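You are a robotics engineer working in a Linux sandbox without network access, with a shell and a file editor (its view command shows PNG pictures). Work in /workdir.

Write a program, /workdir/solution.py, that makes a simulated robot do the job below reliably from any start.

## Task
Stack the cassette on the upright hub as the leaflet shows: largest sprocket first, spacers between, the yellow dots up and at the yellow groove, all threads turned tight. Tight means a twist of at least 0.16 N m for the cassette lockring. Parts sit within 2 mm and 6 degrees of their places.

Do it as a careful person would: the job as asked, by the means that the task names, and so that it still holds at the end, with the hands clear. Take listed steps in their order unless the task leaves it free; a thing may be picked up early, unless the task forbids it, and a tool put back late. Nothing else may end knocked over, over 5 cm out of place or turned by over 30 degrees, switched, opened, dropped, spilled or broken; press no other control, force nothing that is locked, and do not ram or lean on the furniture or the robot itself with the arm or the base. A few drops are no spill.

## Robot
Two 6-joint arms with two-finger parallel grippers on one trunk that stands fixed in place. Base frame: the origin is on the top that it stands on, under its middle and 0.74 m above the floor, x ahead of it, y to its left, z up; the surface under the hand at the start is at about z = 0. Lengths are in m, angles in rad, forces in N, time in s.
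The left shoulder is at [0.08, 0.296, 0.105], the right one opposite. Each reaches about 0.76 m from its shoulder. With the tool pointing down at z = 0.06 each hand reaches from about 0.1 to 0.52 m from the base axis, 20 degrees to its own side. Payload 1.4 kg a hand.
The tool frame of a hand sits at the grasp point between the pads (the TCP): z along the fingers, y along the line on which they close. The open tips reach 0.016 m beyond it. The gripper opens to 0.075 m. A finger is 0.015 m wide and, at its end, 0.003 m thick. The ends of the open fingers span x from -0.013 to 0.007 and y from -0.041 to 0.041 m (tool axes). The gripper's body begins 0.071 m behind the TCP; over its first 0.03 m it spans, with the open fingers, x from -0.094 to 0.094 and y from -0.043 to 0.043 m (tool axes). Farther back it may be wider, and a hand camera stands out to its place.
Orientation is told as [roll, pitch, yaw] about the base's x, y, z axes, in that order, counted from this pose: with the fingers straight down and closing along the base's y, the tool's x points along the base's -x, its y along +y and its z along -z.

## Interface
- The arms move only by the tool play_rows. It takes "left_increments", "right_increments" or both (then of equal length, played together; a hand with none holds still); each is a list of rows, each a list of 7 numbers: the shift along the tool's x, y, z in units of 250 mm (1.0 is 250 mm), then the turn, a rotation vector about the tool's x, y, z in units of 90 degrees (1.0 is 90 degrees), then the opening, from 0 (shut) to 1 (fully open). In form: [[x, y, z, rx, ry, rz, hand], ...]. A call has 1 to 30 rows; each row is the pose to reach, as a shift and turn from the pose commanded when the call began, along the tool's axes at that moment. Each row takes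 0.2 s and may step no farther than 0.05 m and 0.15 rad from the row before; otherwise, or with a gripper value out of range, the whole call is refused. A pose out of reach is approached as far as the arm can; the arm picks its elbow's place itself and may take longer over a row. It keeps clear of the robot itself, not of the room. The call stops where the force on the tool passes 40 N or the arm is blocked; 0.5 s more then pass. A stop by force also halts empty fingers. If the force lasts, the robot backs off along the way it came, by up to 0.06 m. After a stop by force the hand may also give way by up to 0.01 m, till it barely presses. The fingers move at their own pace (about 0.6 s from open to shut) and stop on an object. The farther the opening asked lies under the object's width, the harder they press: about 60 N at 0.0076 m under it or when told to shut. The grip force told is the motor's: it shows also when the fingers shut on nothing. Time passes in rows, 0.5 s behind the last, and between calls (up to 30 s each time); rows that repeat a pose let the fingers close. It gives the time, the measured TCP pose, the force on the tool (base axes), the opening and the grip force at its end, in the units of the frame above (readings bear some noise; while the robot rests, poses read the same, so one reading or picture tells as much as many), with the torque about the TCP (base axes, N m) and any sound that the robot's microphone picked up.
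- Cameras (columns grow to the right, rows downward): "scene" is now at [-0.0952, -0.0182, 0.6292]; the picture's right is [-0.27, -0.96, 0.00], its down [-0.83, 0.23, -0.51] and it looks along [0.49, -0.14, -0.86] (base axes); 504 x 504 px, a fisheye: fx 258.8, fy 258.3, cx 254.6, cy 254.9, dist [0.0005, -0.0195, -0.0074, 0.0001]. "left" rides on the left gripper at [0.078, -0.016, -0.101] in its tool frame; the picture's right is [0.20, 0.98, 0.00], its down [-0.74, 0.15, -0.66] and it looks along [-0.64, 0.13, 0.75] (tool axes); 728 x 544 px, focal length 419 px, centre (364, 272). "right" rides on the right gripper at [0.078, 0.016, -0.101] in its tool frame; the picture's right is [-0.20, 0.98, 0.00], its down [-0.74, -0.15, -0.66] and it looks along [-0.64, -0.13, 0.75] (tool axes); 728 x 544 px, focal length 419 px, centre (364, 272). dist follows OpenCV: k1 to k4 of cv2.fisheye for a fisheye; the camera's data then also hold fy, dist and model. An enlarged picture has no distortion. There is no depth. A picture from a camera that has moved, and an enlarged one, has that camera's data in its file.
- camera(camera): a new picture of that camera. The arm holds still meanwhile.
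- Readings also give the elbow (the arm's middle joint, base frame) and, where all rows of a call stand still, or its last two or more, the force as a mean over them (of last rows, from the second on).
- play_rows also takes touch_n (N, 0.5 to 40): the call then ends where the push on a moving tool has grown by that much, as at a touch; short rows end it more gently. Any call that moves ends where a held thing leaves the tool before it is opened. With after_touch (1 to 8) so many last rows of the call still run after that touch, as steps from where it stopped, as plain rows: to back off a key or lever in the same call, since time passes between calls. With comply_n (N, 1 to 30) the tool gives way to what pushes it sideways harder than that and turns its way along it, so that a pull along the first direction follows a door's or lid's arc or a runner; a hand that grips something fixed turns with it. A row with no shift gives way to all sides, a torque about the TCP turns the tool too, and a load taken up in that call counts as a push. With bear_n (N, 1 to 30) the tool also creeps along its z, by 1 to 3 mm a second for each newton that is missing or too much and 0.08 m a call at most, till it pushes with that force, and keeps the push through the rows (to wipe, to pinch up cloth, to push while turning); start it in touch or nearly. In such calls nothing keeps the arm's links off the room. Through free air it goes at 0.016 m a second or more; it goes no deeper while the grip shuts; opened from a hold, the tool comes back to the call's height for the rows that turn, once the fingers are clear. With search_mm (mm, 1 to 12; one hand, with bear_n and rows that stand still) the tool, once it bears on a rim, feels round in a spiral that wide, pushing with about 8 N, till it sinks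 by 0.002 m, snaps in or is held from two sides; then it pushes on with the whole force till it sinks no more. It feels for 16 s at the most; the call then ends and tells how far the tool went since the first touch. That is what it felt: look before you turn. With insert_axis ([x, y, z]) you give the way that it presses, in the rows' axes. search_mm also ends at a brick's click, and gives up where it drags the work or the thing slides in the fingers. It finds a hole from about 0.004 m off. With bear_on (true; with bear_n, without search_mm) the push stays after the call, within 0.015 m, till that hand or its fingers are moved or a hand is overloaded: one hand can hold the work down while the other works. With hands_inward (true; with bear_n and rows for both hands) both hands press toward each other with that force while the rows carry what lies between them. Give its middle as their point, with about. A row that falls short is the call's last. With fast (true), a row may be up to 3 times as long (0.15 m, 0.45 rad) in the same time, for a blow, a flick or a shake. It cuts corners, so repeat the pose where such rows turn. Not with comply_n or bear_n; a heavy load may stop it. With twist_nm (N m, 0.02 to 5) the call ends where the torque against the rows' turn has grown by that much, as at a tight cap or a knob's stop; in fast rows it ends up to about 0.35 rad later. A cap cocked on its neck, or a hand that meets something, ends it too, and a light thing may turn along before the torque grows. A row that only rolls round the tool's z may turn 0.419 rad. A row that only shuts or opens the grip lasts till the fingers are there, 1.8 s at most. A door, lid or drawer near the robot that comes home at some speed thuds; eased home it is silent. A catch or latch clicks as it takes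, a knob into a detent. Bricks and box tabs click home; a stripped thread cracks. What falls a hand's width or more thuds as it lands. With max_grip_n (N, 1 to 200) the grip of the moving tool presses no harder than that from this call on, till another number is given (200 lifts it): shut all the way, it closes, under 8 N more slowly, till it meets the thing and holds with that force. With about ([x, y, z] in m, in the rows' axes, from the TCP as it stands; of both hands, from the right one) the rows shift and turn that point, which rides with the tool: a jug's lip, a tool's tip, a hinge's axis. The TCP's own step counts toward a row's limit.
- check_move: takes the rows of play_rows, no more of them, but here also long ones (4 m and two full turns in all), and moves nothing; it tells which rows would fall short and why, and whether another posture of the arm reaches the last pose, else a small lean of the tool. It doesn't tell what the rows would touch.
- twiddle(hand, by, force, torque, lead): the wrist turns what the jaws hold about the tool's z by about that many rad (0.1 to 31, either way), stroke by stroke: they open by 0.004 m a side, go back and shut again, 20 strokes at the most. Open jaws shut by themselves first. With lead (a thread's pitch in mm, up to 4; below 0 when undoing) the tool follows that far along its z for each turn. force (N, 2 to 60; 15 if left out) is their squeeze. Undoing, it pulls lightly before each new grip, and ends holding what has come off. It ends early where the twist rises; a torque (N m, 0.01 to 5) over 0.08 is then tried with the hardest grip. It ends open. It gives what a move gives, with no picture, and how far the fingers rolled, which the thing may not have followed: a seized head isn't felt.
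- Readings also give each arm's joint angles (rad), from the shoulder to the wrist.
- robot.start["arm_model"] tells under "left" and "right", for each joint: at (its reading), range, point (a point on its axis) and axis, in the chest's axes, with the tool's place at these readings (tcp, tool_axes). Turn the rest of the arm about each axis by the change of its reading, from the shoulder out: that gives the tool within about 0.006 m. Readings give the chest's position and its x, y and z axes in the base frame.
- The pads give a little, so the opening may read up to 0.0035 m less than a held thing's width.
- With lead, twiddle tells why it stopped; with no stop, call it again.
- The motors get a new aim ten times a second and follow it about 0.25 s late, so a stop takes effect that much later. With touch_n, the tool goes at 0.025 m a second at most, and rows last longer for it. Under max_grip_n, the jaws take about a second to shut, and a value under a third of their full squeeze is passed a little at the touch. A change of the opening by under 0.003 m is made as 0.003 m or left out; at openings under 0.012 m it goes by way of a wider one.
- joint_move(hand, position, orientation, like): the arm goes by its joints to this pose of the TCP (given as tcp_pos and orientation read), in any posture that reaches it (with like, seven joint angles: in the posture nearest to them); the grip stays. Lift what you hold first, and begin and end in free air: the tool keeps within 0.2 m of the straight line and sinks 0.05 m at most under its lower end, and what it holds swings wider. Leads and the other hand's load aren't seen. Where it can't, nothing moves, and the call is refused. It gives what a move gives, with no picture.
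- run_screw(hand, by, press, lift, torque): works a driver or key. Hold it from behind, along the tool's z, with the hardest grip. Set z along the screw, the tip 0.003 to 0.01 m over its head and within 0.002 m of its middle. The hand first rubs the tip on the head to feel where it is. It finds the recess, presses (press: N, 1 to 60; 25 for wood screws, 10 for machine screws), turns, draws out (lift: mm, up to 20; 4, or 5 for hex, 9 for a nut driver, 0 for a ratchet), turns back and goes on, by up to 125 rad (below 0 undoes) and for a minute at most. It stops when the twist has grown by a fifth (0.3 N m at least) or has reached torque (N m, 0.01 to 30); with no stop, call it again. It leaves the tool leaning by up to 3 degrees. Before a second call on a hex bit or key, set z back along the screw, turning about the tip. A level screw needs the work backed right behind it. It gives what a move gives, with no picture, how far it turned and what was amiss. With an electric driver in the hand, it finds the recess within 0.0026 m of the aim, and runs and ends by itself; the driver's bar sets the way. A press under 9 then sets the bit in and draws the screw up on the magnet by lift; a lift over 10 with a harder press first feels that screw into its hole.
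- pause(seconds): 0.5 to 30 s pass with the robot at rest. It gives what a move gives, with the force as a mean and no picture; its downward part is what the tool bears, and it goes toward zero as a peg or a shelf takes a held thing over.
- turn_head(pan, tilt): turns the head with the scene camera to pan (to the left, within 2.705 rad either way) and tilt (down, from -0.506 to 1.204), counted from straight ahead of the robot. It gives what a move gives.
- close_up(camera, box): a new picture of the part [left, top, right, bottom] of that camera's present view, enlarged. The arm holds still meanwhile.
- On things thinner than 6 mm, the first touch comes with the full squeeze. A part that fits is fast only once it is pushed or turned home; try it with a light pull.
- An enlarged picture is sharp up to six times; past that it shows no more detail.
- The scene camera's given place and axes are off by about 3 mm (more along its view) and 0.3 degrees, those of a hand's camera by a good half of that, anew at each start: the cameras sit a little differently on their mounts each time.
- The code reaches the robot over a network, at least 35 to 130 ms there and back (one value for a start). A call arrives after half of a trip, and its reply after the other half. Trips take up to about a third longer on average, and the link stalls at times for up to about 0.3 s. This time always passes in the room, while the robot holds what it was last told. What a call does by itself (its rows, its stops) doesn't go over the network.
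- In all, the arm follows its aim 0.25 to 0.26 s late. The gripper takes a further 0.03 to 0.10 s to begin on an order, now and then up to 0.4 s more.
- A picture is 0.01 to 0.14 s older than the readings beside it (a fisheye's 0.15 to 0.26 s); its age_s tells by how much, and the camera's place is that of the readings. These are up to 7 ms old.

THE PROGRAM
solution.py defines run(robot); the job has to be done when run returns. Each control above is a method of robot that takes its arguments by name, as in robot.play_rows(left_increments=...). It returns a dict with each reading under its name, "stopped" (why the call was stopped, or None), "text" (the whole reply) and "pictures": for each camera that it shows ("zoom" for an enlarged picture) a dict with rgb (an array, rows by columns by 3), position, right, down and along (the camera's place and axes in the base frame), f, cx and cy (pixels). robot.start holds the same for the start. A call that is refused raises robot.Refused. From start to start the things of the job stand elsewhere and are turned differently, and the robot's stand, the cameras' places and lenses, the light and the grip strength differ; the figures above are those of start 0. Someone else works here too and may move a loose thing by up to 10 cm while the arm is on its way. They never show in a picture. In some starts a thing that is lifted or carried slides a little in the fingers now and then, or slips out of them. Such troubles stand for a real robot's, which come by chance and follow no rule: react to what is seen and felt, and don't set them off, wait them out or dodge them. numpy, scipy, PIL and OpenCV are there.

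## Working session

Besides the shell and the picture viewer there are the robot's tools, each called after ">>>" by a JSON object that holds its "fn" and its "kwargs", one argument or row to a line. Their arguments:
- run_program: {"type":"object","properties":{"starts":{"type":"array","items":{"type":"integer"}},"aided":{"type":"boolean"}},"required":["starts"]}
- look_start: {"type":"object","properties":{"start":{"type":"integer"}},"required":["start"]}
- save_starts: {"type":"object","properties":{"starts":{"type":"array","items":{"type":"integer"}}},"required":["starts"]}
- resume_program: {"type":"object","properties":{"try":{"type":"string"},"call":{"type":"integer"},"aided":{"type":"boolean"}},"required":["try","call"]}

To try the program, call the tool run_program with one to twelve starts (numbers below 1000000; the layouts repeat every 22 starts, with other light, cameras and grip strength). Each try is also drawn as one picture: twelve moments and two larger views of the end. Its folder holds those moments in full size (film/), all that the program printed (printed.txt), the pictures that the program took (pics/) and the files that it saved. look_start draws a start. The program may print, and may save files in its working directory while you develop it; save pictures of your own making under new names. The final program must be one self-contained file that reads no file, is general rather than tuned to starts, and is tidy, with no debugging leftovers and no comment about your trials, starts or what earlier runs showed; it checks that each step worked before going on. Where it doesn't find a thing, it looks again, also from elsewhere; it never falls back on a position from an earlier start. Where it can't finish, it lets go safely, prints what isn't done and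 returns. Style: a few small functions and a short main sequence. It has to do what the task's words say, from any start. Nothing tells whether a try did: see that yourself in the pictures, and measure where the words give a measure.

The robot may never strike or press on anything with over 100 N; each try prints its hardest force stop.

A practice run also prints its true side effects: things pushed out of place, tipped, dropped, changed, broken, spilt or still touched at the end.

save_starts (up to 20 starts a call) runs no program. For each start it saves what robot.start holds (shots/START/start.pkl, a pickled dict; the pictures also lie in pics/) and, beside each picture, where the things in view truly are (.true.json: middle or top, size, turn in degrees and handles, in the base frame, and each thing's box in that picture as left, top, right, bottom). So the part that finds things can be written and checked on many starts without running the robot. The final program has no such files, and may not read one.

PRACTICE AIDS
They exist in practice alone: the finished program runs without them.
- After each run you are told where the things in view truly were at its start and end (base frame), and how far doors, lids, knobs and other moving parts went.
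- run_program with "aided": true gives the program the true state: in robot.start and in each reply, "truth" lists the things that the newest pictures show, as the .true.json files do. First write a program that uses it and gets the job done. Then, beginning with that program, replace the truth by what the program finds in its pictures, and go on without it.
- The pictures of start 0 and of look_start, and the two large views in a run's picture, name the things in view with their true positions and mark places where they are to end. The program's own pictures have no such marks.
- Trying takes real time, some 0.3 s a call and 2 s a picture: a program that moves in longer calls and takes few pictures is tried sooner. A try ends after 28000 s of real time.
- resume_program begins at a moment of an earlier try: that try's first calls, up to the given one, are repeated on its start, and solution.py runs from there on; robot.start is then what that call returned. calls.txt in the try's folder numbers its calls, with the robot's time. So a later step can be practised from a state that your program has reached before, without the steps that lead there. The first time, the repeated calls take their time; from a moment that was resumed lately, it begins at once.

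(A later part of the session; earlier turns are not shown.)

```bash
cd /workdir && cat src/c_see.py src/d_models.py src/e_survey.py
```

```text
# ---------------------------------------------------------------- fitting edge models to pictures

TINTS = {"light": [[0.33, 0.34, 0.33]], "dark": [[-0.33, -0.34, -0.33]], "yellow": [[0.5, 0.5, -1]],
         "dot": [[0, 0.7, -0.7]], "blue": [[-1, 0, 1]], "red": [[1, -1, 0]], "any": 0.7 * np.eye(3)}


def camera_pose(picture):
    u, _, v = np.linalg.svd(np.c_[picture["right"], picture["down"], picture["along"]])
    return pose(picture["position"], u @ v)


def pixels(picture, points):
    """Where points, given in the camera's axes, show in a picture."""
    xy = points[..., :2] / np.maximum(points[..., 2:], 1e-3)
    if "dist" in picture:
        r = norm(xy, axis=-1, keepdims=True) + 1e-9
        xy = xy / r * np.arctan(r) * np.polyval([*picture["dist"][::-1], 1], np.arctan(r) ** 2)
    focal, centre = np.float32([[picture["f"], picture.get("fy", picture["f"])], [picture["cx"], picture["cy"]]])
    return xy * focal + centre - 0.5


def enlarge(robot, camera, picture, place, point, size):
    seen = apply(inv(place), np.array([point]))[0]
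    shape = np.array(picture["rgb"].shape[1::-1], float)
    half = min(picture["f"] * size / norm(seen) / shape[1], 1) * shape / 2
    middle = np.clip(pixels(picture, seen) + 0.5, half, shape - half)
    box = [float(v) for v in (*(middle - half), *(middle + half))]
    return robot.close_up(camera=camera, box=box)["pictures"]["zoom"]


def sample(image, spots):
    spots = spots.astype(np.float32)
    values = cv2.remap(image, spots[..., 0], spots[..., 1], cv2.INTER_LINEAR, borderMode=cv2.BORDER_REPLICATE)
    return values.reshape(*spots.shape[:2], -1)


class View:
    """A picture and the pose of its camera."""

    def __init__(self, picture, place=None):
        self.picture, self.place = picture, camera_pose(picture) if place is None else place
        self.smooth = cv2.GaussianBlur(picture["rgb"].astype(np.float32), (0, 0), 0.8) / 255
        self.tints = {}

    def tint(self, name):
        """The dots may lie in shadow, so their tint doesn't go by brightness."""
        if name not in self.tints:
            shades = self.smooth / (self.smooth.sum(-1, keepdims=True) + 0.1) if name == "dot" else self.smooth
            self.tints[name] = shades @ np.float32(TINTS[name]).T
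        return self.tints[name]

    def pixels(self, points):
        return pixels(self.picture, apply(inv(self.place), points))

    def shows(self, spots):
        return ((spots > 2) & (spots < np.array(self.smooth.shape[1::-1]) - 3)).all(-1)

    def scale(self, T):
        return self.picture["f"] / norm(T[:3, 3] - self.place[:3, 3])

    def at_height(self, T, height):
        """T, shifted along the line of sight to that height."""
        sight = T[:3, 3] - self.place[:3, 3]
        return moved(T, sight * (height - T[2, 3]) / sight[2])

    def outline(self, edges, T):
        """The edge points that count from here, their pixels and their outward normals in the picture."""
        points, along, out = edges((inv(T) @ self.place)[:3, 3])
        spots, ahead, outside = (self.pixels(apply(T, points + 1e-4 * step)) for step in (0, along, out))
        normals = unit(ahead - spots)[:, ::-1] * [-1, 1]
        return points, spots, normals * np.sign(((outside - spots) * normals).sum(1))[:, None]

    def contrast(self, name, spots, across):
        step = sample(self.tint(name), spots - across) - sample(self.tint(name), spots + across)
        return (norm(step, axis=-1) if name == "any" else step[..., 0]) * self.shows(spots)

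    def ranked(self, model, T, poses, blur):
        """The poses near T, in the order of how well the model's edges lie on edges in the picture."""
        score = 0
        for name, edges in model:
            points, _, normals = self.outline(edges, T)
            if len(points):
                spots = pixels(self.picture, apply(np.float32(inv(self.place) @ poses), np.float32(points)))
                score += np.clip(self.contrast(name, spots, normals * max(1.5, blur * self.scale(T))), -0.05, 0.12).sum(1)
        return poses[np.argsort(-score)]

    def slide(self, model, T, reach):
        """Shifts T across the line of sight to where the model matches best."""
        shifts = np.stack(grid(*[np.linspace(-reach, reach, 41)] * 2), -1)
        return self.ranked(model, T, moved(T, shifts[norm(shifts, axis=1) <= reach] @ self.place[:3, :2].T), reach / 20)[0]

    def search(self, mark, model, T, spread):
        """Of many poses that keep the mark where it shows at T, the one that matches best."""
        sight, starts = unit(T[:3, 3] - self.place[:3, 3]), T[None]
        for size, pinned in ((1, mark), (0.3, model)):
            pivots = pose(RANDOM.choice(self.outline(pinned[0][1], T)[0], 1500))
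            depths = size * RANDOM.normal(size=1500) / norm(sight @ T[:3, :3] / spread[:3])
            turns = twist(RANDOM.normal(size=(1500, 6)) * np.r_[0.0003, 0.0003, 0.0003, size * np.array(spread[3:])])
            tries = moved(RANDOM.choice(starts, 1500) @ pivots, np.outer(depths, sight)) @ turns @ inv(pivots)
            starts = self.ranked(model, T, tries, 0.0007)[:30]
        return starts[0]

    def find(self, mark, model, guess, reach, spread):
        """Finds a mark of the model within reach of the guess, then the pose round it that fits best."""
        T = self.slide(mark, guess, reach)
        return best_fit(self.fit(model, self.search(mark, model, T, spread), spread, T) for _ in range(4))

    def probe(self, name, edges, T, reach):
        """For each edge point: how far off the picture's edge lies, how that changes with T, a weight and a tolerance."""
        points, spots, normals = self.outline(edges, T)
        if not len(points):
            return np.zeros(0), np.zeros((0, 6)), np.zeros(0), np.zeros(0)
        rates = np.stack([((self.pixels(apply(T, points + 1e-4 * e)) - spots) * normals).sum(1) for e in (X, Y, Z)], 1) * 1e4
        span = int(max(3, reach * self.scale(T)))
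        steps = np.arange(-span, span + 1)
        slope = self.contrast(name, spots[:, None] + normals[:, None] * steps[:, None], normals[:, None]) / 2
        best = np.argmax(slope * (1 - 0.5 * (steps / span) ** 2), 1)
        inner = np.clip(best, 1, 2 * span - 1)
        a, b, c = (slope[np.arange(len(best)), inner + i] for i in (-1, 0, 1))
        off = steps[inner] + np.clip((a - c) / (2 * (a - 2 * b + c) - 1e-9), -1, 1)
        weight = ((best == inner) & (b > 0.008)) * np.minimum(b / 0.03, 1)
        return off, np.c_[rates, np.cross(points, rates)], weight, np.full(len(off), max(1, span / 4))

    def fit(self, model, T, spread, guess=None):
        """The pose near T at which the model fits, within about spread (m and rad, in its own axes) of the guess."""
        guess, prior = T if guess is None else guess, np.diag(1 / np.square(spread))
        for reach in np.repeat((0.002, 0.0012, 0.0007, 0.0004), 2):
            off, rates, weight, tolerance = map(np.concatenate, zip(*[self.probe(*part, T, reach) for part in model]))
            change, pull = np.zeros(6), prior @ untwist(inv(guess) @ T)
            for _ in range(5):
                trust = weight / (1 + ((off - rates @ change) / tolerance) ** 2) ** 2 / tolerance**2
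                firmness = rates.T @ (rates * trust[:, None]) + prior
                change = np.linalg.solve(firmness, rates.T @ (trust * off) - pull)
            T = T @ twist(change)
        return Fit(T, np.mean((weight > 0) & (abs(off - rates @ change) < 1)), firmness)


class Fit:
    """A fitted pose, the share of the model's edges that lie on edges in the picture, and the pose's firmness."""

    def __init__(self, place, share, firmness):
        self.place, self.share, self.firmness = place, share, firmness


def best_fit(fits):
    return max(fits, key=lambda fit: fit.share)


# ---------------------------------------------------------------- the things' shapes
# A model lists (tint, edges); edges(eye) gives points, directions and normals that point away from the tint.

TEETH = (36, 32, 28, 24, 21, 18, 16, 14, 12, 11)
PLATE, SPACER, COLLAR = 0.0016, 0.00235, 0.0018
SHOULDER, HUB_HEIGHT = -0.0376, 0.162
SLOT_PITCH, RACK_FLOOR = 0.0383, 0.012
RACK_HALF, BOARD_HALF = (0.13, 0.065), (0.115, 0.175)
# Places on the board, from its middle: x points from the sprockets' row to the spacers.
SPROCKET_PEGS = {14: (-0.071, 0.132, 0.025), 12: (-0.071, 0.042, 0.025), 11: (-0.071, -0.043, 0.025)}
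LOCKRING_PEG = (-0.071, -0.128, 0.028)
SPACER_PEGS = [(0.011, 0.108 - 0.072 * i, 0.0272) for i in range(4)] + [(0.081, 0.144 - 0.072 * i, 0.0272) for i in range(5)]


def tip_radius(teeth):
    return 0.00635 / np.sin(np.pi / teeth) + 0.0019


def polar(radius, angle):
    return np.stack([radius * np.cos(angle), radius * np.sin(angle), 0 * angle], -1)


def circle(radius, count, inward=False):
    out = polar(1, np.arange(count) * 2 * np.pi / count)
    return radius * out, -out if inward else out


def polygon(corners):
    points, along, _ = lines([(a, b, Z) for a, b in zip(corners, np.roll(corners, -1, 0))], 0.0015)(None)
    return points, np.cross(along, Z)


def toothed_rim(teeth):
    tip, corners = tip_radius(teeth), []
    for angle in np.pi / 2 + np.arange(teeth) * 2 * np.pi / teeth:
        corners += [*apply(turn(Z, angle), np.array([(tip, -0.00165, 0), (tip, 0.00165, 0)]))]
        gullet = (tip - 0.0019) * X + polar(0.00395, np.radians(np.linspace(242, 118, 7)))
        corners += [*apply(turn(Z, angle + np.pi / teeth), gullet)]
    return polygon(corners)


def splined_bore():
    angles = np.radians(np.add.outer(40 * np.arange(9), (-4, 4, 16, 24))).ravel()
    return polar(np.tile((0.0165, 0.0165, 0.0176, 0.0176), 9), angles), polar(-1, angles)


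def lines(segments, step=0.001):
    rows = []
    for a, b, out in np.array(segments, float).reshape(-1, 3, 3):
        count = max(1, int(norm(b - a) / step))
        rows += [(a + (b - a) * (i + 0.5) / count, unit(b - a), out) for i in range(count)]
    edges = tuple(np.array(rows).reshape(-1, 3, 3).swapaxes(0, 1))
    return lambda eye: edges


def wall(loop, top, bottom, hide=False):
    """The outline of an upright wall along a loop; with hide, only where it faces away from the eye."""
    points, out = loop

    def edges(eye):
        facing = ((eye - points) * out).sum(1) > 0
        heights = np.where(facing == (eye[2] > top), bottom, top)
        keep = ~(facing & hide)
        return (points + np.outer(heights, Z))[keep], np.cross(Z, out)[keep], out[keep]
    return edges


def plate(loop, half):
    """The edges of a plate's face, and those of its other face where they show."""
    points, out = loop

    def edges(eye):
        facing, face = ((eye - points) * out).sum(1) > 0, np.sign(eye[2]) * half * Z
        normals = np.r_[out, out[facing]]
        return np.r_[points + face, points[facing] - face], np.cross(Z, normals), normals
    return edges


def bevelled(loop, height, bevel):
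    points, out = loop

    def edges(eye):
        beyond = ((eye - points) * out).sum(1) < height - eye[2]
        return points + height * Z - bevel * np.where(beyond[:, None], out, Z), np.cross(Z, out), out
    return edges


def placed(model, T):
    def move(edges):
        def moved_edges(eye):
            points, along, out = edges(apply(inv(T), eye[None])[0])
            return apply(T, points), along @ T[:3, :3].T, out @ T[:3, :3].T
        return moved_edges
    return [(name, move(edges)) for name, edges in model]


def beside_hub(model, top):
    """Without the edges that the hub hides, which stands that far out of the part."""
    def trimmed(edges):
        def shown_edges(eye):
            points, along, out = edges(eye)
            sight = points[:, None] + (eye - points)[:, None] * np.linspace(0.2, 1, 5)[:, None] * top / eye[2]
            keep = norm(sight[..., :2], axis=-1).min(1) > 0.0178
            return points[keep], along[keep], out[keep]
        return shown_edges
    return [(name, trimmed(edges)) for name, edges in model] if top > 0.002 else model


def sprocket_model(teeth, up=np.zeros(3)):
    """x points to the yellow dot, z out of the dot's face. Standing in the rack, only the side that is up shows."""
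    def shown(points, out, outside=0.0):
        keep = (points @ up > -0.01) & (norm(points, axis=1) > outside)
        return points[keep], out[keep]

    if teeth == 11:
        edges = [plate(shown(*toothed_rim(teeth), 0.021), PLATE / 2), wall(splined_bore(), COLLAR, COLLAR),
                 wall(circle(0.0203, 50), COLLAR, COLLAR)]
    else:
        edges = [plate(shown(*loop), PLATE / 2) for loop in (toothed_rim(teeth), splined_bore())]
    return [("any", outline) for outline in edges] + dot_model(teeth)


def dot_place(teeth):
    return pose({11: (0.0187, 0, COLLAR), 12: (0.0193, 0, PLATE / 2)}.get(teeth, (0.0205, 0, PLATE / 2)))


def dot_model(teeth):
    return placed([("dot", wall(circle({11: 0.0015, 12: 0.0017}.get(teeth, 0.00225), 16), 0, 0))], dot_place(teeth))


def spacer_model():
    return [("blue", wall(circle(0.0205, 90), SPACER / 2, -SPACER / 2)),
            ("blue", wall(circle(0.0178, 70, True), SPACER / 2, -SPACER / 2, True))]


def lockring_model():
    """Its frame lies in the middle of its knurled head."""
    knurl = polygon(polar(np.tile((0.02, 0.0192), 48), np.arange(96) * np.pi / 48))
    return [("red", wall(knurl, 0.002, -0.002)), ("red", wall(circle(0.0115, 60, True), 0.0017, -0.002, True))]


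def cap_model():
    """The hub's frame lies in the middle of its top, with x toward the yellow groove."""
    return [("light", bevelled(circle(0.00955, 60), -0.001, 0.00047)),
            ("light", bevelled(circle(0.00595, 40, True), -0.001, 0.00047))]


def hub_model(bare=0.036):
    """The hub's top and that much of its splines."""
    def flanks(eye):
        out = polar(1, np.arctan2(eye[1], eye[0]) + np.arccos(0.01722 / norm(eye[:2])) * np.array([1, -1]))
        return lines([(0.01722 * u - 0.004 * Z, 0.01722 * u - min(bare, 0.02) * Z, u) for u in out])(eye)

    def rim(eye):
        points, along, out = wall(circle(0.01497, 80, True), 0, 0)(eye)
        far = ((eye - points) * out).sum(1) > 0
        return points[far], along[far], out[far]

    def groove(eye):
        sides = [s for s in (1, -1) if s * eye[1] < 0.4 * norm(eye[:2])]
        return lines([((0.01605, s * 0.00262, -0.001), (0.01605, s * 0.00262, 0.002 - bare), s * Y) for s in sides])(eye)

    return cap_model() + [("light", rim)] + [("yellow", groove), ("any", flanks)] * (bare > 0.008)


def finger_model(width):
    segments = []
    for s in (1, -1):
        y = s * width / 2
        segments += [((0.006, y + s * 0.00276, 0.013), (0.006, y + s * 0.0058, -0.004), s * Y),
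                     ((-0.00537, y, 0.0149), (-0.01793, y, 0.001), Z - X), ((0.002, y, 0.01492), (-0.006, y, 0.01492), Z)]
        segments += [((0.006, y + s * 0.0003, 0.0142), (0.006, y + s * 0.0024, 0.0142), Z)] * 3
    return [("dark", lines(segments, 0.0007))]


class Part:
    """A sprocket, a spacer or the lockring.

    seat is the height of its middle in the hub's frame once it is stacked, peg its place on the board (the large
    sprockets have none), loose its pose if it has gone astray, and span the width of a grip on its edges."""

    def __init__(self, name, model, radius, seat, teeth=0, peg=None):
        self.name, self.model, self.radius, self.seat, self.teeth = name, model, radius, seat, teeth
        self.mark, self.rim = (dot_model(teeth), model[:1]) if teeth else (model, model)
        self.peg = None if peg is None else pose(peg) @ turn(Z, np.pi * (teeth > 0))
        self.span = radius - 0.017 if peg is None else 2 * radius
        self.threaded, self.rolled, self.loose, self.misses = seat > 0, 0.0, None, 0

    def fits(self, width):
        """Whether fingers that read this width hold the part by its edges."""
        return abs(width + 0.0012 - self.span) < 0.003

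    def disc(self, T):
        return Solid(T, [0, 0, PLATE / 2], self.radius)

    def balls(self):
        rings = np.arange(self.radius - 0.007, 0.01, -0.022)
        return np.array([(*point, 0.01) for r in rings for point in circle(r, int(r / 0.0035) + 2)[0]])


def cassette():
    """The parts in the order in which they go on the hub."""
    parts = []
    for i, teeth in enumerate(TEETH):
        bottom = SHOULDER + i * (PLATE + SPACER)
        if i:
            parts.append(Part(f"spacer {i}", spacer_model(), 0.0205, bottom - SPACER / 2, peg=SPACER_PEGS[i - 1]))
        parts.append(Part(f"the {teeth} tooth sprocket", sprocket_model(teeth), tip_radius(teeth), bottom + PLATE / 2,
                          teeth, SPROCKET_PEGS.get(teeth)))
    return parts + [Part("the lockring", lockring_model(), 0.02, 0.004, peg=LOCKRING_PEG)]


# ---------------------------------------------------------------- the bench, seen from the head

CELL = 0.004
GROUND = np.stack(np.meshgrid(np.arange(-0.12, 0.76, CELL), np.arange(-1.04, 0.72, CELL), 0, indexing="ij"), -1)[:, :, 0]


def colours(view, height):
    """Maps of the bench at that height: where it shows mat, wood, paper and yellow."""
    spots = view.pixels(GROUND + height * Z)
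    rgb = sample(view.smooth, spots) * view.shows(spots)[..., None]
    total = rgb.sum(-1) + 0.02
    red, green, blue = np.moveaxis(rgb, -1, 0) / total
    mat = green - red > 0.035
    return {"mat": mat, "wood": (red - green > 0.03) & (red - green < 0.2) & (green - blue > 0.045),
            "paper": (total > 1.7 * np.median(total[mat])) & (abs(red - blue) < 0.09) & ~mat,
            "yellow": (np.minimum(red, green) - blue) * total}


def find_plank(wood, half, open_end=0.0):
    """The pose of the wooden rectangle with these half sizes, and how well it fits.

    That much of its far end may be hidden."""
    span = np.arange(-60, 61) * CELL
    spots = np.stack(np.meshgrid(span, span, 0, indexing="ij"), -1)[:, :, 0]
    found = []
    for angle in np.radians(np.arange(-50, 50, 1.5)):
        local = apply(turn(Z, -angle), spots)
        out = (abs(local[..., :2]) - half).max(-1)
        shown = local[..., 0] < half[0] - open_end if open_end else True
        border = shown * np.clip(-out / CELL * 2, -1, 1) * (abs(out) < 0.014)
        pattern = border / abs(border).sum() + 0.5 * (out < 0) / (out < 0).sum()
        score = cv2.filter2D(wood.astype(np.float32), -1, pattern.astype(np.float32), borderType=cv2.BORDER_CONSTANT)
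        best = np.unravel_index(score.argmax(), score.shape)
        found.append((pose(GROUND[best]) @ turn(Z, angle), score[best]))
    return max(found, key=lambda candidate: candidate[1])


def yellow_spots(view, count=8):
    """Places where the hub may stand: thin yellow marks at the height of its groove."""
    yellow = colours(view, HUB_HEIGHT - 0.018)["yellow"]
    ridge = ndimage.gaussian_filter(yellow, 1) - ndimage.maximum_filter(ndimage.minimum_filter(yellow, 4), 8)
    ridge[(ridge < ndimage.maximum_filter(ridge, 9)) | (GROUND[..., 0] < 0.12)] = -1
    return GROUND.reshape(-1, 3)[np.argsort(-ridge.ravel())[:count]] + (0.016, 0, HUB_HEIGHT)


class Clutter:
    """Whatever else stands on the bench: leaflets that lean back, and things up to a hand's width high."""

    def __init__(self, view, known):
        low = colours(view, 0.05)
        other = ~low["mat"] & ~low["wood"] & (GROUND[..., 0] > 0.2)
        paper = colours(view, 0)["paper"] & (GROUND[..., 0] > 0.2)
        eye = view.place[:3, 3]
        for mask, level_of_map in ((other, 0.05), (paper, 0)):
            heights = (np.arange(0, 0.19, 0.015) - level_of_map) / (eye[2] - level_of_map)
            spots = GROUND[mask] + level_of_map * Z
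            sight = spots[:, None] + heights[:, None] * (eye - spots)[:, None]
            sight = np.concatenate([sight, np.full(sight.shape[:2] + (1,), 0.02)], -1)
            mask[mask] = np.min([solid.gap(sight) for solid in known], 0) > 0
        paper = ndimage.binary_opening(paper, iterations=2)
        behind = np.cumsum(np.maximum.accumulate(paper), 0) * CELL
        height = np.maximum(0.11 * ndimage.binary_opening(other, iterations=2), np.minimum(1.9 * behind, 0.28))
        filled = height[::2, ::2, None] > np.arange(0.004, 0.45, 2 * CELL)
        self.distance = ndimage.distance_transform_edt(~filled) * 2 * CELL - CELL

    def gap(self, balls):
        cells = np.moveaxis((balls[..., :3] - GROUND[0, 0] - 0.004 * Z) / (2 * CELL), -1, 0)
        return (ndimage.map_coordinates(self.distance, cells, order=1, mode="nearest") - balls[..., 3]).min(-1)
```

```bash
cd /workdir && cat src/f_bench.py src/g_plan.py src/h_rack.py
```

```text
class Bench:
    """Where the things are and how far the work has got."""

    def __init__(self, robot):
        self.robot = robot
        self.hub = self.rack = self.board = self.clutter = self.picture = None
        self.parts = cassette()
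        self.racked, self.stacked = [part for part in self.parts if part.peg is None], []
        self.arms = left, right = Arm(robot, "left", self.obstacles), Arm(robot, "right", self.obstacles)
        left.other, right.other = right, left

    def slot(self, part):
        """The pose that a sprocket has in the rack with its dot at the top."""
        place = [(3 - TEETH.index(part.teeth)) * SLOT_PITCH, 0, RACK_FLOOR + part.radius - 0.0003]
        return self.rack @ pose(place) @ turn(Y, -np.pi / 2)

    def note_racked(self, part, T):
        """Takes the rack's place and a sprocket's roll from that sprocket's pose."""
        part.rolled = -np.arctan2(T[2, 1], T[2, 0])
        self.rack = turn(Z, np.arctan2(-T[1, 2], -T[0, 2]))
        self.rack = moved(self.rack, T[:3, 3] - self.slot(part)[:3, 3])

    def things(self):
        solids = [("hub", post(self.hub[:3, 3], 0.0175, 0, HUB_HEIGHT)),
                  ("flange", post(self.hub[:3, 3], 0.035, 0, HUB_HEIGHT + SHOULDER - 0.006)),
                  ("foot", Solid(lifted(self.hub, -HUB_HEIGHT), [0.055, 0.055, 0.01])),
                  ("rack", Solid(self.rack, [*RACK_HALF, 0.028])), ("board", Solid(self.board, [*BOARD_HALF, 0.03]))]
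        solids += [(part.name, part.disc(self.slot(part))) for part in self.racked]
        return solids + [("hub", part.disc(lifted(self.hub, part.seat))) for part in self.stacked if part.teeth]

    def obstacles(self):
        room = [("room", Solid(pose(place), [9, 9, 9])) for place in (-9 * Z, 9.7 * X, 9.82 * Y)]
        if self.clutter is None:
            return room + [("unknown", Solid(pose(0.63 * X), [0.5, 9, 0.18]))]
        return room + [("clutter", self.clutter)] + self.things()

    def hub_model(self):
        """What shows of the hub, with the topmost sprocket on it."""
        top = [part for part in self.stacked if part.teeth][-1:]
        rims = [placed(beside_hub(part.rim, -part.seat), pose(part.seat * Z))[0] for part in top]
        return hub_model(-self.stacked[-1].seat - SPACER / 2 if top else 0.036) + rims

    def look(self, point=None, size=None):
        """A picture from the head, enlarged to a square of that size round the point."""
        if point is None:
            self.picture = self.robot.camera(camera="scene")["pictures"]["scene"]
            return View(self.picture)
        return View(enlarge(self.robot, "scene", self.picture, camera_pose(self.picture), point, size))

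    def find_hub(self, view):
        for spot in yellow_spots(view):
            close, model = self.look(spot, 0.19), hub_model()
            fit = close.fit(model, close.slide(model, pose(spot) @ turn(Z, np.pi), 0.025), [0.01] * 3 + [0.001] * 3)
            fit = close.fit(model, close.at_height(fit.place, HUB_HEIGHT), [0.01, 0.01, 0.0001, 0.001, 0.001, 0.003])
            if fit.share > 0.55:
                return fit.place
        return None

    def survey(self):
        """Finds hub, rack and board, turning the head if need be."""
        self.arms[0].park()
        self.arms[1].park(OUT_OF_SIGHT)
        for pan in (-0.3, -0.8, 0.2):
            self.robot.turn_head(pan=pan, tilt=1.0)
            self.robot.pause(seconds=0.5)
            view = self.look()
            wood = colours(view, 0.012)["wood"]
            (rack, rack_match), (board, board_match) = find_plank(wood, RACK_HALF, 0.06), find_plank(wood, BOARD_HALF)
            self.hub = self.find_hub(view) if self.hub is None else self.hub
            self.rack, self.board = rack if rack_match > 0.6 else self.rack, board if board_match > 0.6 else self.board
            if not any(thing is None for thing in (self.hub, self.rack, self.board)):
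                self.clutter = self.clutter or Clutter(view, [solid for _, solid in self.things()])
                return
        raise Trouble("hub, rack and board were not all found")


# ---------------------------------------------------------------- choosing grips (tool poses in a part's frame)

ENOUGH_ROOM, LEAST_ROOM, SCANT_ROOM, WORTHLESS = 0.02, 0.005, 0.002, -0.2
PINCH_OPENING = 0.02
FINGER_CORNERS = np.array([(0.007, 0, 0.016), (-0.005, 0, 0.016), (-0.02, 0, 0), (-0.04, 0, -0.025)])
STEP = np.radians(5)
ANGLES, SKEWS, SLOT_LEANS = STEP * np.arange(-26, 27), 3 * STEP * np.arange(-7, 8), (0, 0.12, -0.12)
LEANS, AROUND = np.radians([-25, -20, -15, -10, 7.5, 10, 15, 20, 25, 30, 35, 40, 45]), np.radians(np.arange(-180, 180, 10))
STROKE = np.radians(np.arange(0, 140, 10))
HOVER, HIGH_HOVER = 0.024, 0.04


def least_room(arm, poses, width, *near):
    return np.minimum(arm.room(arm.inverse(np.array(poses)), width, near).min(0), ENOUGH_ROOM)


def worth(room):
    return room + 30 * np.minimum(room - LEAST_ROOM, 0)


def best(values):
    return np.unravel_index(values.argmax(), values.shape)


def pinches(part):
    """Grips on a sprocket's faces, by skew, side and angle: the hand comes from angle, the tips lie skew farther round."""
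    skew, side, angle = np.meshgrid(SKEWS, (1, -1), ANGLES, indexing="ij")
    back, across = polar(1, angle), np.multiply.outer(side, Z)
    axes = np.stack([np.cross(back, across), across, -back], -1)
    depth = min(np.clip(0.3 * part.radius, 0.014, 0.02), part.radius - 0.023)
    return pose(polar(part.radius - depth, angle + skew) + 0.016 * back, axes)


def drawn_back(part, grip, aside=0.0):
    """The pose in which the fingers of a pinch have just left the sprocket, outward or that far aside."""
    way = apply(turn(Z, aside), unit((grip @ pose(0.016 * Z))[..., None, :3, 3] * (1, 1, 0)))[..., 0, :]
    corner = apply(grip, FINGER_CORNERS)
    ahead = (corner * way[..., None, :]).sum(-1)
    inside = np.maximum((part.radius + 0.012) ** 2 - (corner**2).sum(-1) + ahead**2, 0)
    return moved(grip, way * (np.sqrt(inside) - ahead * (inside > 0)).max(-1)[..., None])


def is_pinch(grip):
    return abs(grip[..., 2, 1]) > 0.9


def clear_of(part, grip, height=0.03):
    """The pose from which a grip is begun."""
    return np.where(is_pinch(grip)[..., None, None], drawn_back(part, grip), lifted(grip, -np.sign(grip[..., 2, 2]) * height))


def room_at_hub(bench, arm, part, grips):
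    """The large sprockets go on in a pinch that keeps off their bore, the other parts by their edges."""
    if part.peg is not None:
        return least_room(arm, [lifted(bench.hub, height) @ grips for height in (HOVER + 0.006, part.seat)], part.span + 0.008, "hub")
    low = lifted(bench.hub, part.seat + 0.005)
    poses = [lifted(bench.hub, HIGH_HOVER) @ grips, low @ grips, low @ drawn_back(part, grips)]
    off_bore = norm(apply(grips, FINGER_CORNERS)[..., :2], axis=-1).min(-1) - 0.0185
    return np.where(is_pinch(grips), np.minimum(least_room(arm, poses, 0.006, "hub"), 4 * off_bore), 0)


def out_of_slot(part, lean):
    """The steps, in its slot's axes, by which a sprocket leaves it; leaning it at last lets the wrist reach higher."""
    bottom = -part.radius * X
    heights, leans = np.array([(0, 0.006, 0.012, 0.017, 0.021), (0, 0.15 * lean, 0.4 * lean, 0.7 * lean, lean)])
    return pose(bottom + np.outer(heights, X)) @ turn(Y, leans) @ pose(-bottom)


def room_to_lift(arm, part, slot, grips):
    """For each of the leans; since a leaning sprocket may wedge, that never counts as roomy."""
    rooms = [least_room(arm, [slot @ step @ grips for step in out_of_slot(part, lean)[2::2]], PLATE, part.name) for lean in SLOT_LEANS]
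    return np.array([np.minimum(room, LEAST_ROOM) if lean else room for lean, room in zip(SLOT_LEANS, rooms)])


def pinch_rooms(bench, arm, part):
    """All pinches and the room that they leave in the slot, on the way out and at the hub."""
    grips, slot = pinches(part), bench.slot(part)
    in_slot = least_room(arm, [slot @ grips, slot @ drawn_back(part, grips)], PINCH_OPENING, part.name)
    return grips, in_slot, np.minimum(in_slot, room_to_lift(arm, part, slot, grips).max(0)), room_at_hub(bench, arm, part, grips)


def plan_pinch(bench, part):
    """The next thing to do with a sprocket in the rack: an arm, a pinch in the slot's axes and a turn.

    With no turn the sprocket goes to the hub. Else it has to be turned in its slot first, since no
    hand can both take it out and put it on with the dot at the groove. If no turn helps, it is handed over."""
    rooms = [(arm, *pinch_rooms(bench, arm, part)) for arm in bench.arms]
    rolls = np.subtract.outer(ANGLES, ANGLES) - part.rolled
    effort = np.where(abs(rolls) > STEP / 2, 0.005 + 0.003 * abs(rolls), 0) + 0.003 * SKEWS[:, None, None, None] ** 2
    ways = []
    for arm, grips, _, out, at_hub in rooms:
        value = worth(np.minimum(out[..., :, None], np.maximum(at_hub, SCANT_ROOM)[..., None, :])) + 0.1 * out[..., None] - effort
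        ways.append((value.max(), arm, grips[best(value)[:3]], rolls[best(value)[2:]]))
    value, arm, grip, needed = max(ways, key=lambda way: way[0])
    if value < WORTHLESS:
        raise Trouble(f"no hand can take {part.name} from the rack")
    return (arm, grip, 0) if abs(needed) <= STEP / 2 else plan_roll(part, rooms, needed)


def plan_roll(part, rooms, needed):
    strokes = []
    for (arm, grips, in_slot, _, _), steps in itertools.product(rooms, range(1, int(abs(needed) / STEP) + 2)):
        room = np.lib.stride_tricks.sliding_window_view(in_slot, steps + 1, -1).min(-1)
        angle = min(steps * STEP, abs(needed))
        value = worth(room) - 0.001 * SKEWS[:, None, None] ** 2 + 0.03 * angle / abs(needed)
        skew, side, first = best(value)
        strokes.append((value.max(), arm, grips[skew, side, first + steps * (needed < 0)], np.sign(needed) * angle))
    value, arm, grip, angle = max(strokes, key=lambda stroke: stroke[0])
    if value < WORTHLESS:
        raise Trouble(f"no hand can turn {part.name} in its slot")
    return arm, grip, angle


def edge_grip(angle, lean, below):
    """A grip across a flat part's rim with the fingers' lower corners, which reach that far below its middle."""
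    lean = np.asarray(lean, float)
    inward = np.clip(below / np.tan(2 * lean), 0, 0.004)
    touch = np.stack([np.where(lean > 0, 0.006, -0.004) - below * np.sin(lean) - inward * np.cos(lean), 0 * lean,
                      0.015 - below * np.cos(lean) + inward * np.sin(lean)], -1)
    return turn(Z, angle) @ turn(Y, -lean) @ DOWN @ pose(-touch)


def edge_grips(part):
    """By lean and angle: beside the rib that carries a ring, across two teeth, or from a large sprocket's bore to a tooth."""
    below = 0.0025 if part.seat < -0.006 else 0.002
    if not part.teeth:
        return edge_grip(AROUND[part.threaded | (abs(np.sin(AROUND)) < 0.9)], LEANS[:, None], below)
    tips = polar(part.radius, np.pi / 2 + np.arange(part.teeth) * 2 * np.pi / part.teeth)
    if part.peg is None:
        bore = tips * (1 - part.span / part.radius)
        first, second = np.r_[tips, bore], np.r_[bore, tips]
    else:
        steps = [step for step in range(part.teeth) if abs(step - part.teeth / 2) <= 1]
        first, second = np.tile(tips, (len(steps), 1)), np.concatenate([np.roll(tips, step, 0) for step in steps])
    x, y, _ = (first - second).T
    return pose((first + second) / 2) @ edge_grip(np.arctan2(-x, y), LEANS[:, None], below)


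def free_turn(rooms):
    """From the room at each of the clockwise steps of STROKE: how far the hand can go."""
    return STROKE[np.cumprod(np.array(rooms[1:]) > 0.01, 0).sum(0)]


def plan_edge_grip(bench, part, place):
    """An arm, its grip on a part that lies at the place, and how far a ring is best turned on the way to the hub.

    A grip that doesn't suit the hub will do if there is no other; the part is handed over then."""
    grips, turns = turn(Y, np.pi * (place[2, 2] < 0)) @ edge_grips(part), turn(Z, [0] if part.teeth else AROUND)
    lean, near = (0.44, ["board"]) if part.loose is None else (0.13, ["board", "rack", "foot", "room"])
    ways = []
    for arm in bench.arms:
        at_place = least_room(arm, [lifted(place, height) @ grips for height in (0, 0.015, 0.03)], part.span + 0.008, *near)
        at_hub = np.maximum(room_at_hub(bench, arm, part, turns[:, None, None] @ grips), SCANT_ROOM)
        value = worth(at_place) + worth(at_hub) - 0.8 * np.maximum(at_place, at_hub) + 0.2 * np.minimum(at_place, at_hub)
        value -= 0.001 * sum(norm(arm.inverse(T @ grips)[..., 4:], axis=-1) for T in (place, bench.hub @ turns[:, None, None]))
        value -= 0.03 * abs(LEANS[:, None] - lean) + 0.1 * abs(place @ grips)[..., 2, 1]
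        if part.threaded:
            value += 0.02 * np.sqrt(free_turn([np.roll(at_hub, k, 0) for k in range(len(STROKE))]))
        elif part.teeth:
            value -= 0.5 * norm((grips @ pose(0.012 * Z))[..., :2, 3], axis=-1) * (part.peg is not None)
        else:
            value -= 0.01 * grips[..., 0, 1] ** 8
        ways.append((value.max(), arm, grips[best(value)[1:]], turns[best(value)[0]]))
    value, arm, grip, turned = max(ways, key=lambda way: way[0])
    if value < WORTHLESS:
        raise Trouble(f"no hand can pick up {part.name}")
    return arm, grip, turned


def free_face(hold):
    """Whether the face of a held part that is open to view is that of the dot (1) or the back (-1)."""
    return -1 if hold[2, 2] < -0.5 else 1


def plan_hand_over(bench, giver):
    """A pose for the held part, and a grip in which the other hand takes it there: one that suits the hub if it can."""
    part, taker, n = giver.part, giver.other, 20000
    grips = (pinches(part)[3:-3] if part.peg is None else turn(Y, [0, np.pi])[:, None, None] @ edge_grips(part)).reshape(-1, 4, 4)
    at_hub, width = np.maximum(room_at_hub(bench, taker, part, grips), 0), PINCH_OPENING if part.peg is None else part.span + 0.008
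    places = pose(RANDOM.uniform((0.2, -0.15, 0.25), (0.45, 0.15, 0.45), (4000, 3)), Rotation.random(4000, RANDOM).as_matrix())
    places = places[least_room(giver, [places @ giver.hold, places @ clear_of(part, giver.hold)], giver.width + 0.01) > 0.015]
    places, chosen = RANDOM.choice(places, n), RANDOM.choice(len(grips), n, p=(at_hub + 0.002) / (at_hub + 0.002).sum())
    room = least_room(taker, [places @ grips[chosen], places @ clear_of(part, grips[chosen])], width, "hand")
    places, chosen, room = (values[np.argsort(-room)[:800]] for values in (places, chosen, room))
    apart = gap_between(*[np.concatenate(arm.balls(arm.inverse(places @ hold), opening, arm.error), -2)
                          for arm, hold, opening in ((giver, giver.hold, giver.width + 0.01), (taker, grips[chosen], width))])
    in_view = free_face(giver.hold) * (places[:, :3, 2] * unit(taker.base + 0.3 * Z - places[:, :3, 3])).sum(1)
    value = worth(np.minimum(room, apart)) + 0.1 * np.minimum(apart, 0.05) + at_hub[chosen] + 0.03 * np.minimum(in_view, 0.5)
    if value.max() < WORTHLESS:
        raise Trouble(f"the hands can't pass {part.name}")
    return places[value.argmax()], grips[chosen[value.argmax()]]


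# ---------------------------------------------------------------- calibrating an arm

def direction(arm, point, aside, elevation):
    """From the point up toward the arm's shoulder, turned aside by that angle."""
    x, y, _ = arm.base - point
    return polar(np.cos(elevation), np.arctan2(y, x) + aside) + np.sin(elevation) * Z


def fitted_error(arm, hub, sightings):
    def misses(error):
        tools = [links(arm.base + error[6:], q + error[:6])[-1] for q, _, _ in sightings]
        return np.concatenate([weight @ untwist(inv(tool @ seen) @ hub) for tool, (_, seen, weight) in zip(tools, sightings)]
                              + [error / ERROR_SPREAD])
    return optimize.least_squares(misses, arm.error, x_scale=ERROR_SPREAD, loss="soft_l1").x


def calibrate(bench, arm):
    """Finds the arm's errors from three looks at the hub, so that it has the hub where the head sees it."""
    middle, sightings = bench.hub[:3, 3] - 0.01 * Z, []
    for aside, elevation in ((0, 0.9), (0.9, 0.6), (-0.9, 0.6), (0, 0.5), (0.5, 1.0), (-0.5, 1.0)):
        arm.travel(arm.vantage(middle, direction(arm, middle, aside, elevation), 0.17))
        view = arm.look(middle, 0.09 if sightings else 0.14)
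        fit = view.find(cap_model(), hub_model(), bench.hub, 0.03, [0.008] * 3 + [0.03 if sightings else 0.08] * 3)
        if fit.share > 0.5:
            doubt = inv(fit.firmness) + np.diag(np.square([0.0005] * 3 + [0.012] * 3))
            sightings.append((joints(arm.base, arm.reading), inv(arm.tool) @ fit.place, inv(np.linalg.cholesky(doubt))))
            arm.error = fitted_error(arm, bench.hub, sightings)
        if len(sightings) == 3:
            return
    raise Trouble(f"the {arm.hand} camera does not find the hub")


# ---------------------------------------------------------------- taking a sprocket from the rack

def dot_turns(view, part, T, reach):
    """T, turned by up to reach teeth either way, and how yellow the dot's place is for each turn."""
    turns = T @ turn(Z, np.arange(-reach, reach + 1) * 2 * np.pi / part.teeth)
    return turns, sample(view.tint("dot"), view.pixels((turns @ dot_place(part.teeth))[:, None, :3, 3])).ravel()


def by_dot(view, part, T, guess, reach):
    """A sprocket's rim fits as well some teeth farther round; its dot tells which turn is right, or else the guess."""
    pitch = 2 * np.pi / part.teeth
    turns, yellow = dot_turns(view, part, T @ turn(Z, pitch * np.rint(heading(inv(T) @ guess) / pitch)), reach)
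    return turns[yellow.argmax() if yellow.max() > yellow[reach] + 0.08 else reach]


def spot_racked(bench, arm, part, near):
    """The pose of a sprocket in its slot, seen from close to the tool pose near."""
    guess = bench.slot(part) @ turn(Z, part.rolled)
    arm.travel(arm.vantage(guess[:3, 3], bench.rack[:3, :3] @ (-0.5, 0, 1), 0.1 + 1.6 * part.radius, near=near), FULL_OPENING)
    view, model = arm.look(guess[:3, 3], 2 * part.radius + 0.04), sprocket_model(part.teeth, guess[2, :3])
    fit = best_fit(view.find(mark, model, guess, 0.02, [0.006] * 3 + [0.03, 0.03, 0.15]) for mark in (part.mark, model[:1]))
    if fit.share < 0.48:
        raise Trouble(f"{part.name} is not seen in the rack")
    return by_dot(view, part, fit.place, guess, 2)


def plumb(part, T):
    """T, tipped about the sprocket's foot till it stands upright."""
    foot = pose(-part.radius * X)
    return T @ foot @ turn(Y, -np.arctan2(T[2, 2], T[2, 0])) @ inv(foot)


def pinch(arm, part, place, grip):
    arm.travel(place @ drawn_back(part, grip), PINCH_OPENING)
    arm.move(place @ grip, 0.012, rest=1)
    arm.settle(place @ grip, height=0.0012)
    arm.grip(0)
    arm.relax()
    if not 0.0003 < arm.width < 0.003:
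        raise Trouble(f"the fingers have missed {part.name}")


def pinch_racked(arm, part, slot, grip):
    """Pinches a sprocket and stands it up, since it would wedge where it leans; gives the slot's pose as felt."""
    pinch(arm, part, slot, grip)
    slot = plumb(part, arm.tool @ inv(grip))
    arm.move(slot @ grip, 0.004)
    return slot


def roll_in_slot(arm, part, slot, grip, angle):
    """Turns a pinched sprocket just clear of the slot's floor, and lets it stand again."""
    down = slot @ turn(Z, angle)
    arm.follow([*lifted(slot, 0.005) @ turn(Z, np.linspace(0, angle, int(abs(angle) / 0.1) + 2)) @ grip] + [down @ grip] * 2)
    part.rolled += angle
    arm.grip(PINCH_OPENING)
    arm.move(down @ drawn_back(part, grip), 0.012)


def lift_from_slot(bench, arm, part, slot, grip):
    """Step by step, as the arm sags under the sprocket."""
    way = slot @ out_of_slot(part, SLOT_LEANS[room_to_lift(arm, part, slot, grip).argmax()]) @ grip
    try:
        for step in way[1:]:
            arm.move(arm.lag @ step, 0.004)
            arm.settle(step, 0.003, 0.003)
    except Trouble:
        arm.barred.append(arm.inverse(way[0]))
        arm.move(way[0], 0.005)
        raise
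    bench.racked = [other for other in bench.racked if other is not part]
    arm.take(part, turn(Z, -part.rolled) @ grip, way)


def rise_from_rack(arm):
    """Takes the held sprocket's foot straight up, so that it can't catch on the rack; the hand tips as its wrist needs."""
    foot = pose(arm.held[:3, 3] - arm.part.radius * Z)
    moves = np.c_[np.tile(0.03 * Z, (1000, 1)), RANDOM.normal(0, 0.2, (1000, 3))]
    ways = np.array([foot @ twist(share * moves) @ inv(foot) @ arm.tool for share in (0.25, 0.5, 0.75, 1)])
    rooms = np.minimum(arm.room(arm.inverse(ways)), ENOUGH_ROOM)
    chosen = np.argmax(rooms.mean(0) + rooms.min(0) - 0.01 * norm(moves[:, 3:], axis=1))
    if rooms[:, chosen].min() > 0:
        arm.follow(arm.lag @ ways[:, chosen])


def fetch_racked(bench, part):
    """A hand looks before it grips, and the plan is made anew after each look."""
    seen = {}
    for _ in range(30):
        arm, grip, angle = plan_pinch(bench, part)
        arm.other.park()
        if arm not in seen:
            seen[arm] = spot_racked(bench, arm, part, bench.slot(part) @ drawn_back(part, grip))
            bench.note_racked(part, seen[arm])
            continue
        bench.note_racked(part, seen[arm])
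        slot = pinch_racked(arm, part, seen[arm] @ turn(Z, -part.rolled), grip)
        if not angle:
            lift_from_slot(bench, arm, part, slot, grip)
            return rise_from_rack(arm)
        roll_in_slot(arm, part, slot, grip, angle)
        seen = {}
    raise Trouble(f"{part.name} could not be turned in the rack")


# ---------------------------------------------------------------- taking a part that lies flat

TILTS = twist(np.c_[np.zeros((12, 3)), polar(np.tile((0.25, 0.5), 6), np.arange(12) * np.pi / 6)])


def spot_flat(arm, part, guess, reach):
    """The pose of a part that faces the camera, even if it hangs askew; a ring keeps the turn of the guess."""
    view, shifts = arm.look(guess[:3, 3], 2 * part.radius + 2 * reach), [reach / 4] * 3
    fit = view.find(part.rim, part.rim, guess, reach, shifts + [0.03, 0.03, 0.06])
    if fit.share < 0.48:
        fit = best_fit(view.find(part.rim, part.rim, tilted, reach, shifts + [0.12] * 3) for tilted in [guess, *guess @ TILTS])
    if fit.share < 0.43:
        raise Trouble(f"{part.name} is not seen in its place")
    if part.teeth:
        return view.fit(part.model, by_dot(view, part, fit.place, guess, part.teeth // 2), shifts + [0.03, 0.03, 0.06]).place
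    return fit.place @ turn(Z, heading(inv(fit.place) @ guess))


def grip_edges(arm, part, T):
    """Lightly at first: the soft joints may still creep, and a hard grip that sits too high would flip the part."""
    for _ in range(4):
        with contextlib.suppress(Trouble):
            arm.settle(T)
        arm.follow([arm.tool] * 2, part.span - 0.003)
        if abs(arm.tool - T)[2, 3] < 0.001:
            break
        arm.grip(part.span + 0.008)
    arm.grip(0)
    arm.relax()
    if not part.fits(arm.width):
        raise Trouble(f"the fingers have missed {part.name}")


def approach(arm, part, place, grip):
    close = place @ clear_of(part, grip, 0.008)
    arm.follow([*line(arm.aim, close, 0.01), *line(close, place @ grip, 0.004)])


def hover_over(bench, part, place):
    """Looks at a part from where its grip begins, and plans anew if it lies otherwise; gives its pose and the plan."""
    for _ in range(4):
        arm, grip, turned = plan_edge_grip(bench, part, place)
        arm.other.park()
        arm.travel(place @ clear_of(part, grip), part.span + 0.008)
        guess, place = place, spot_flat(arm, part, place, 0.022)
        if norm(untwist(inv(guess) @ place)[3:]) < 0.15:
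            return place, arm, grip, turned
    raise Trouble(f"{part.name} is not seen clearly")


def fetch_flat(bench, part):
    """After a miss the fingers go a little deeper."""
    guess = bench.board @ part.peg if part.loose is None else part.loose
    place, arm, grip, turned = hover_over(bench, part, guess)
    if part.loose is None and place[2, 2] > np.cos(0.1):
        bench.board = moved(bench.board, (place - guess)[:3, 3])
    place, part.misses = lifted(place, -0.0008 * min(part.misses, 2)), part.misses + 1
    approach(arm, part, place, grip)
    grip_edges(arm, part, place @ grip)
    way = lifted(arm.aim, np.arange(6) * 0.006)
    arm.take(part, turned @ grip, way)
    arm.follow(way[1:])
```

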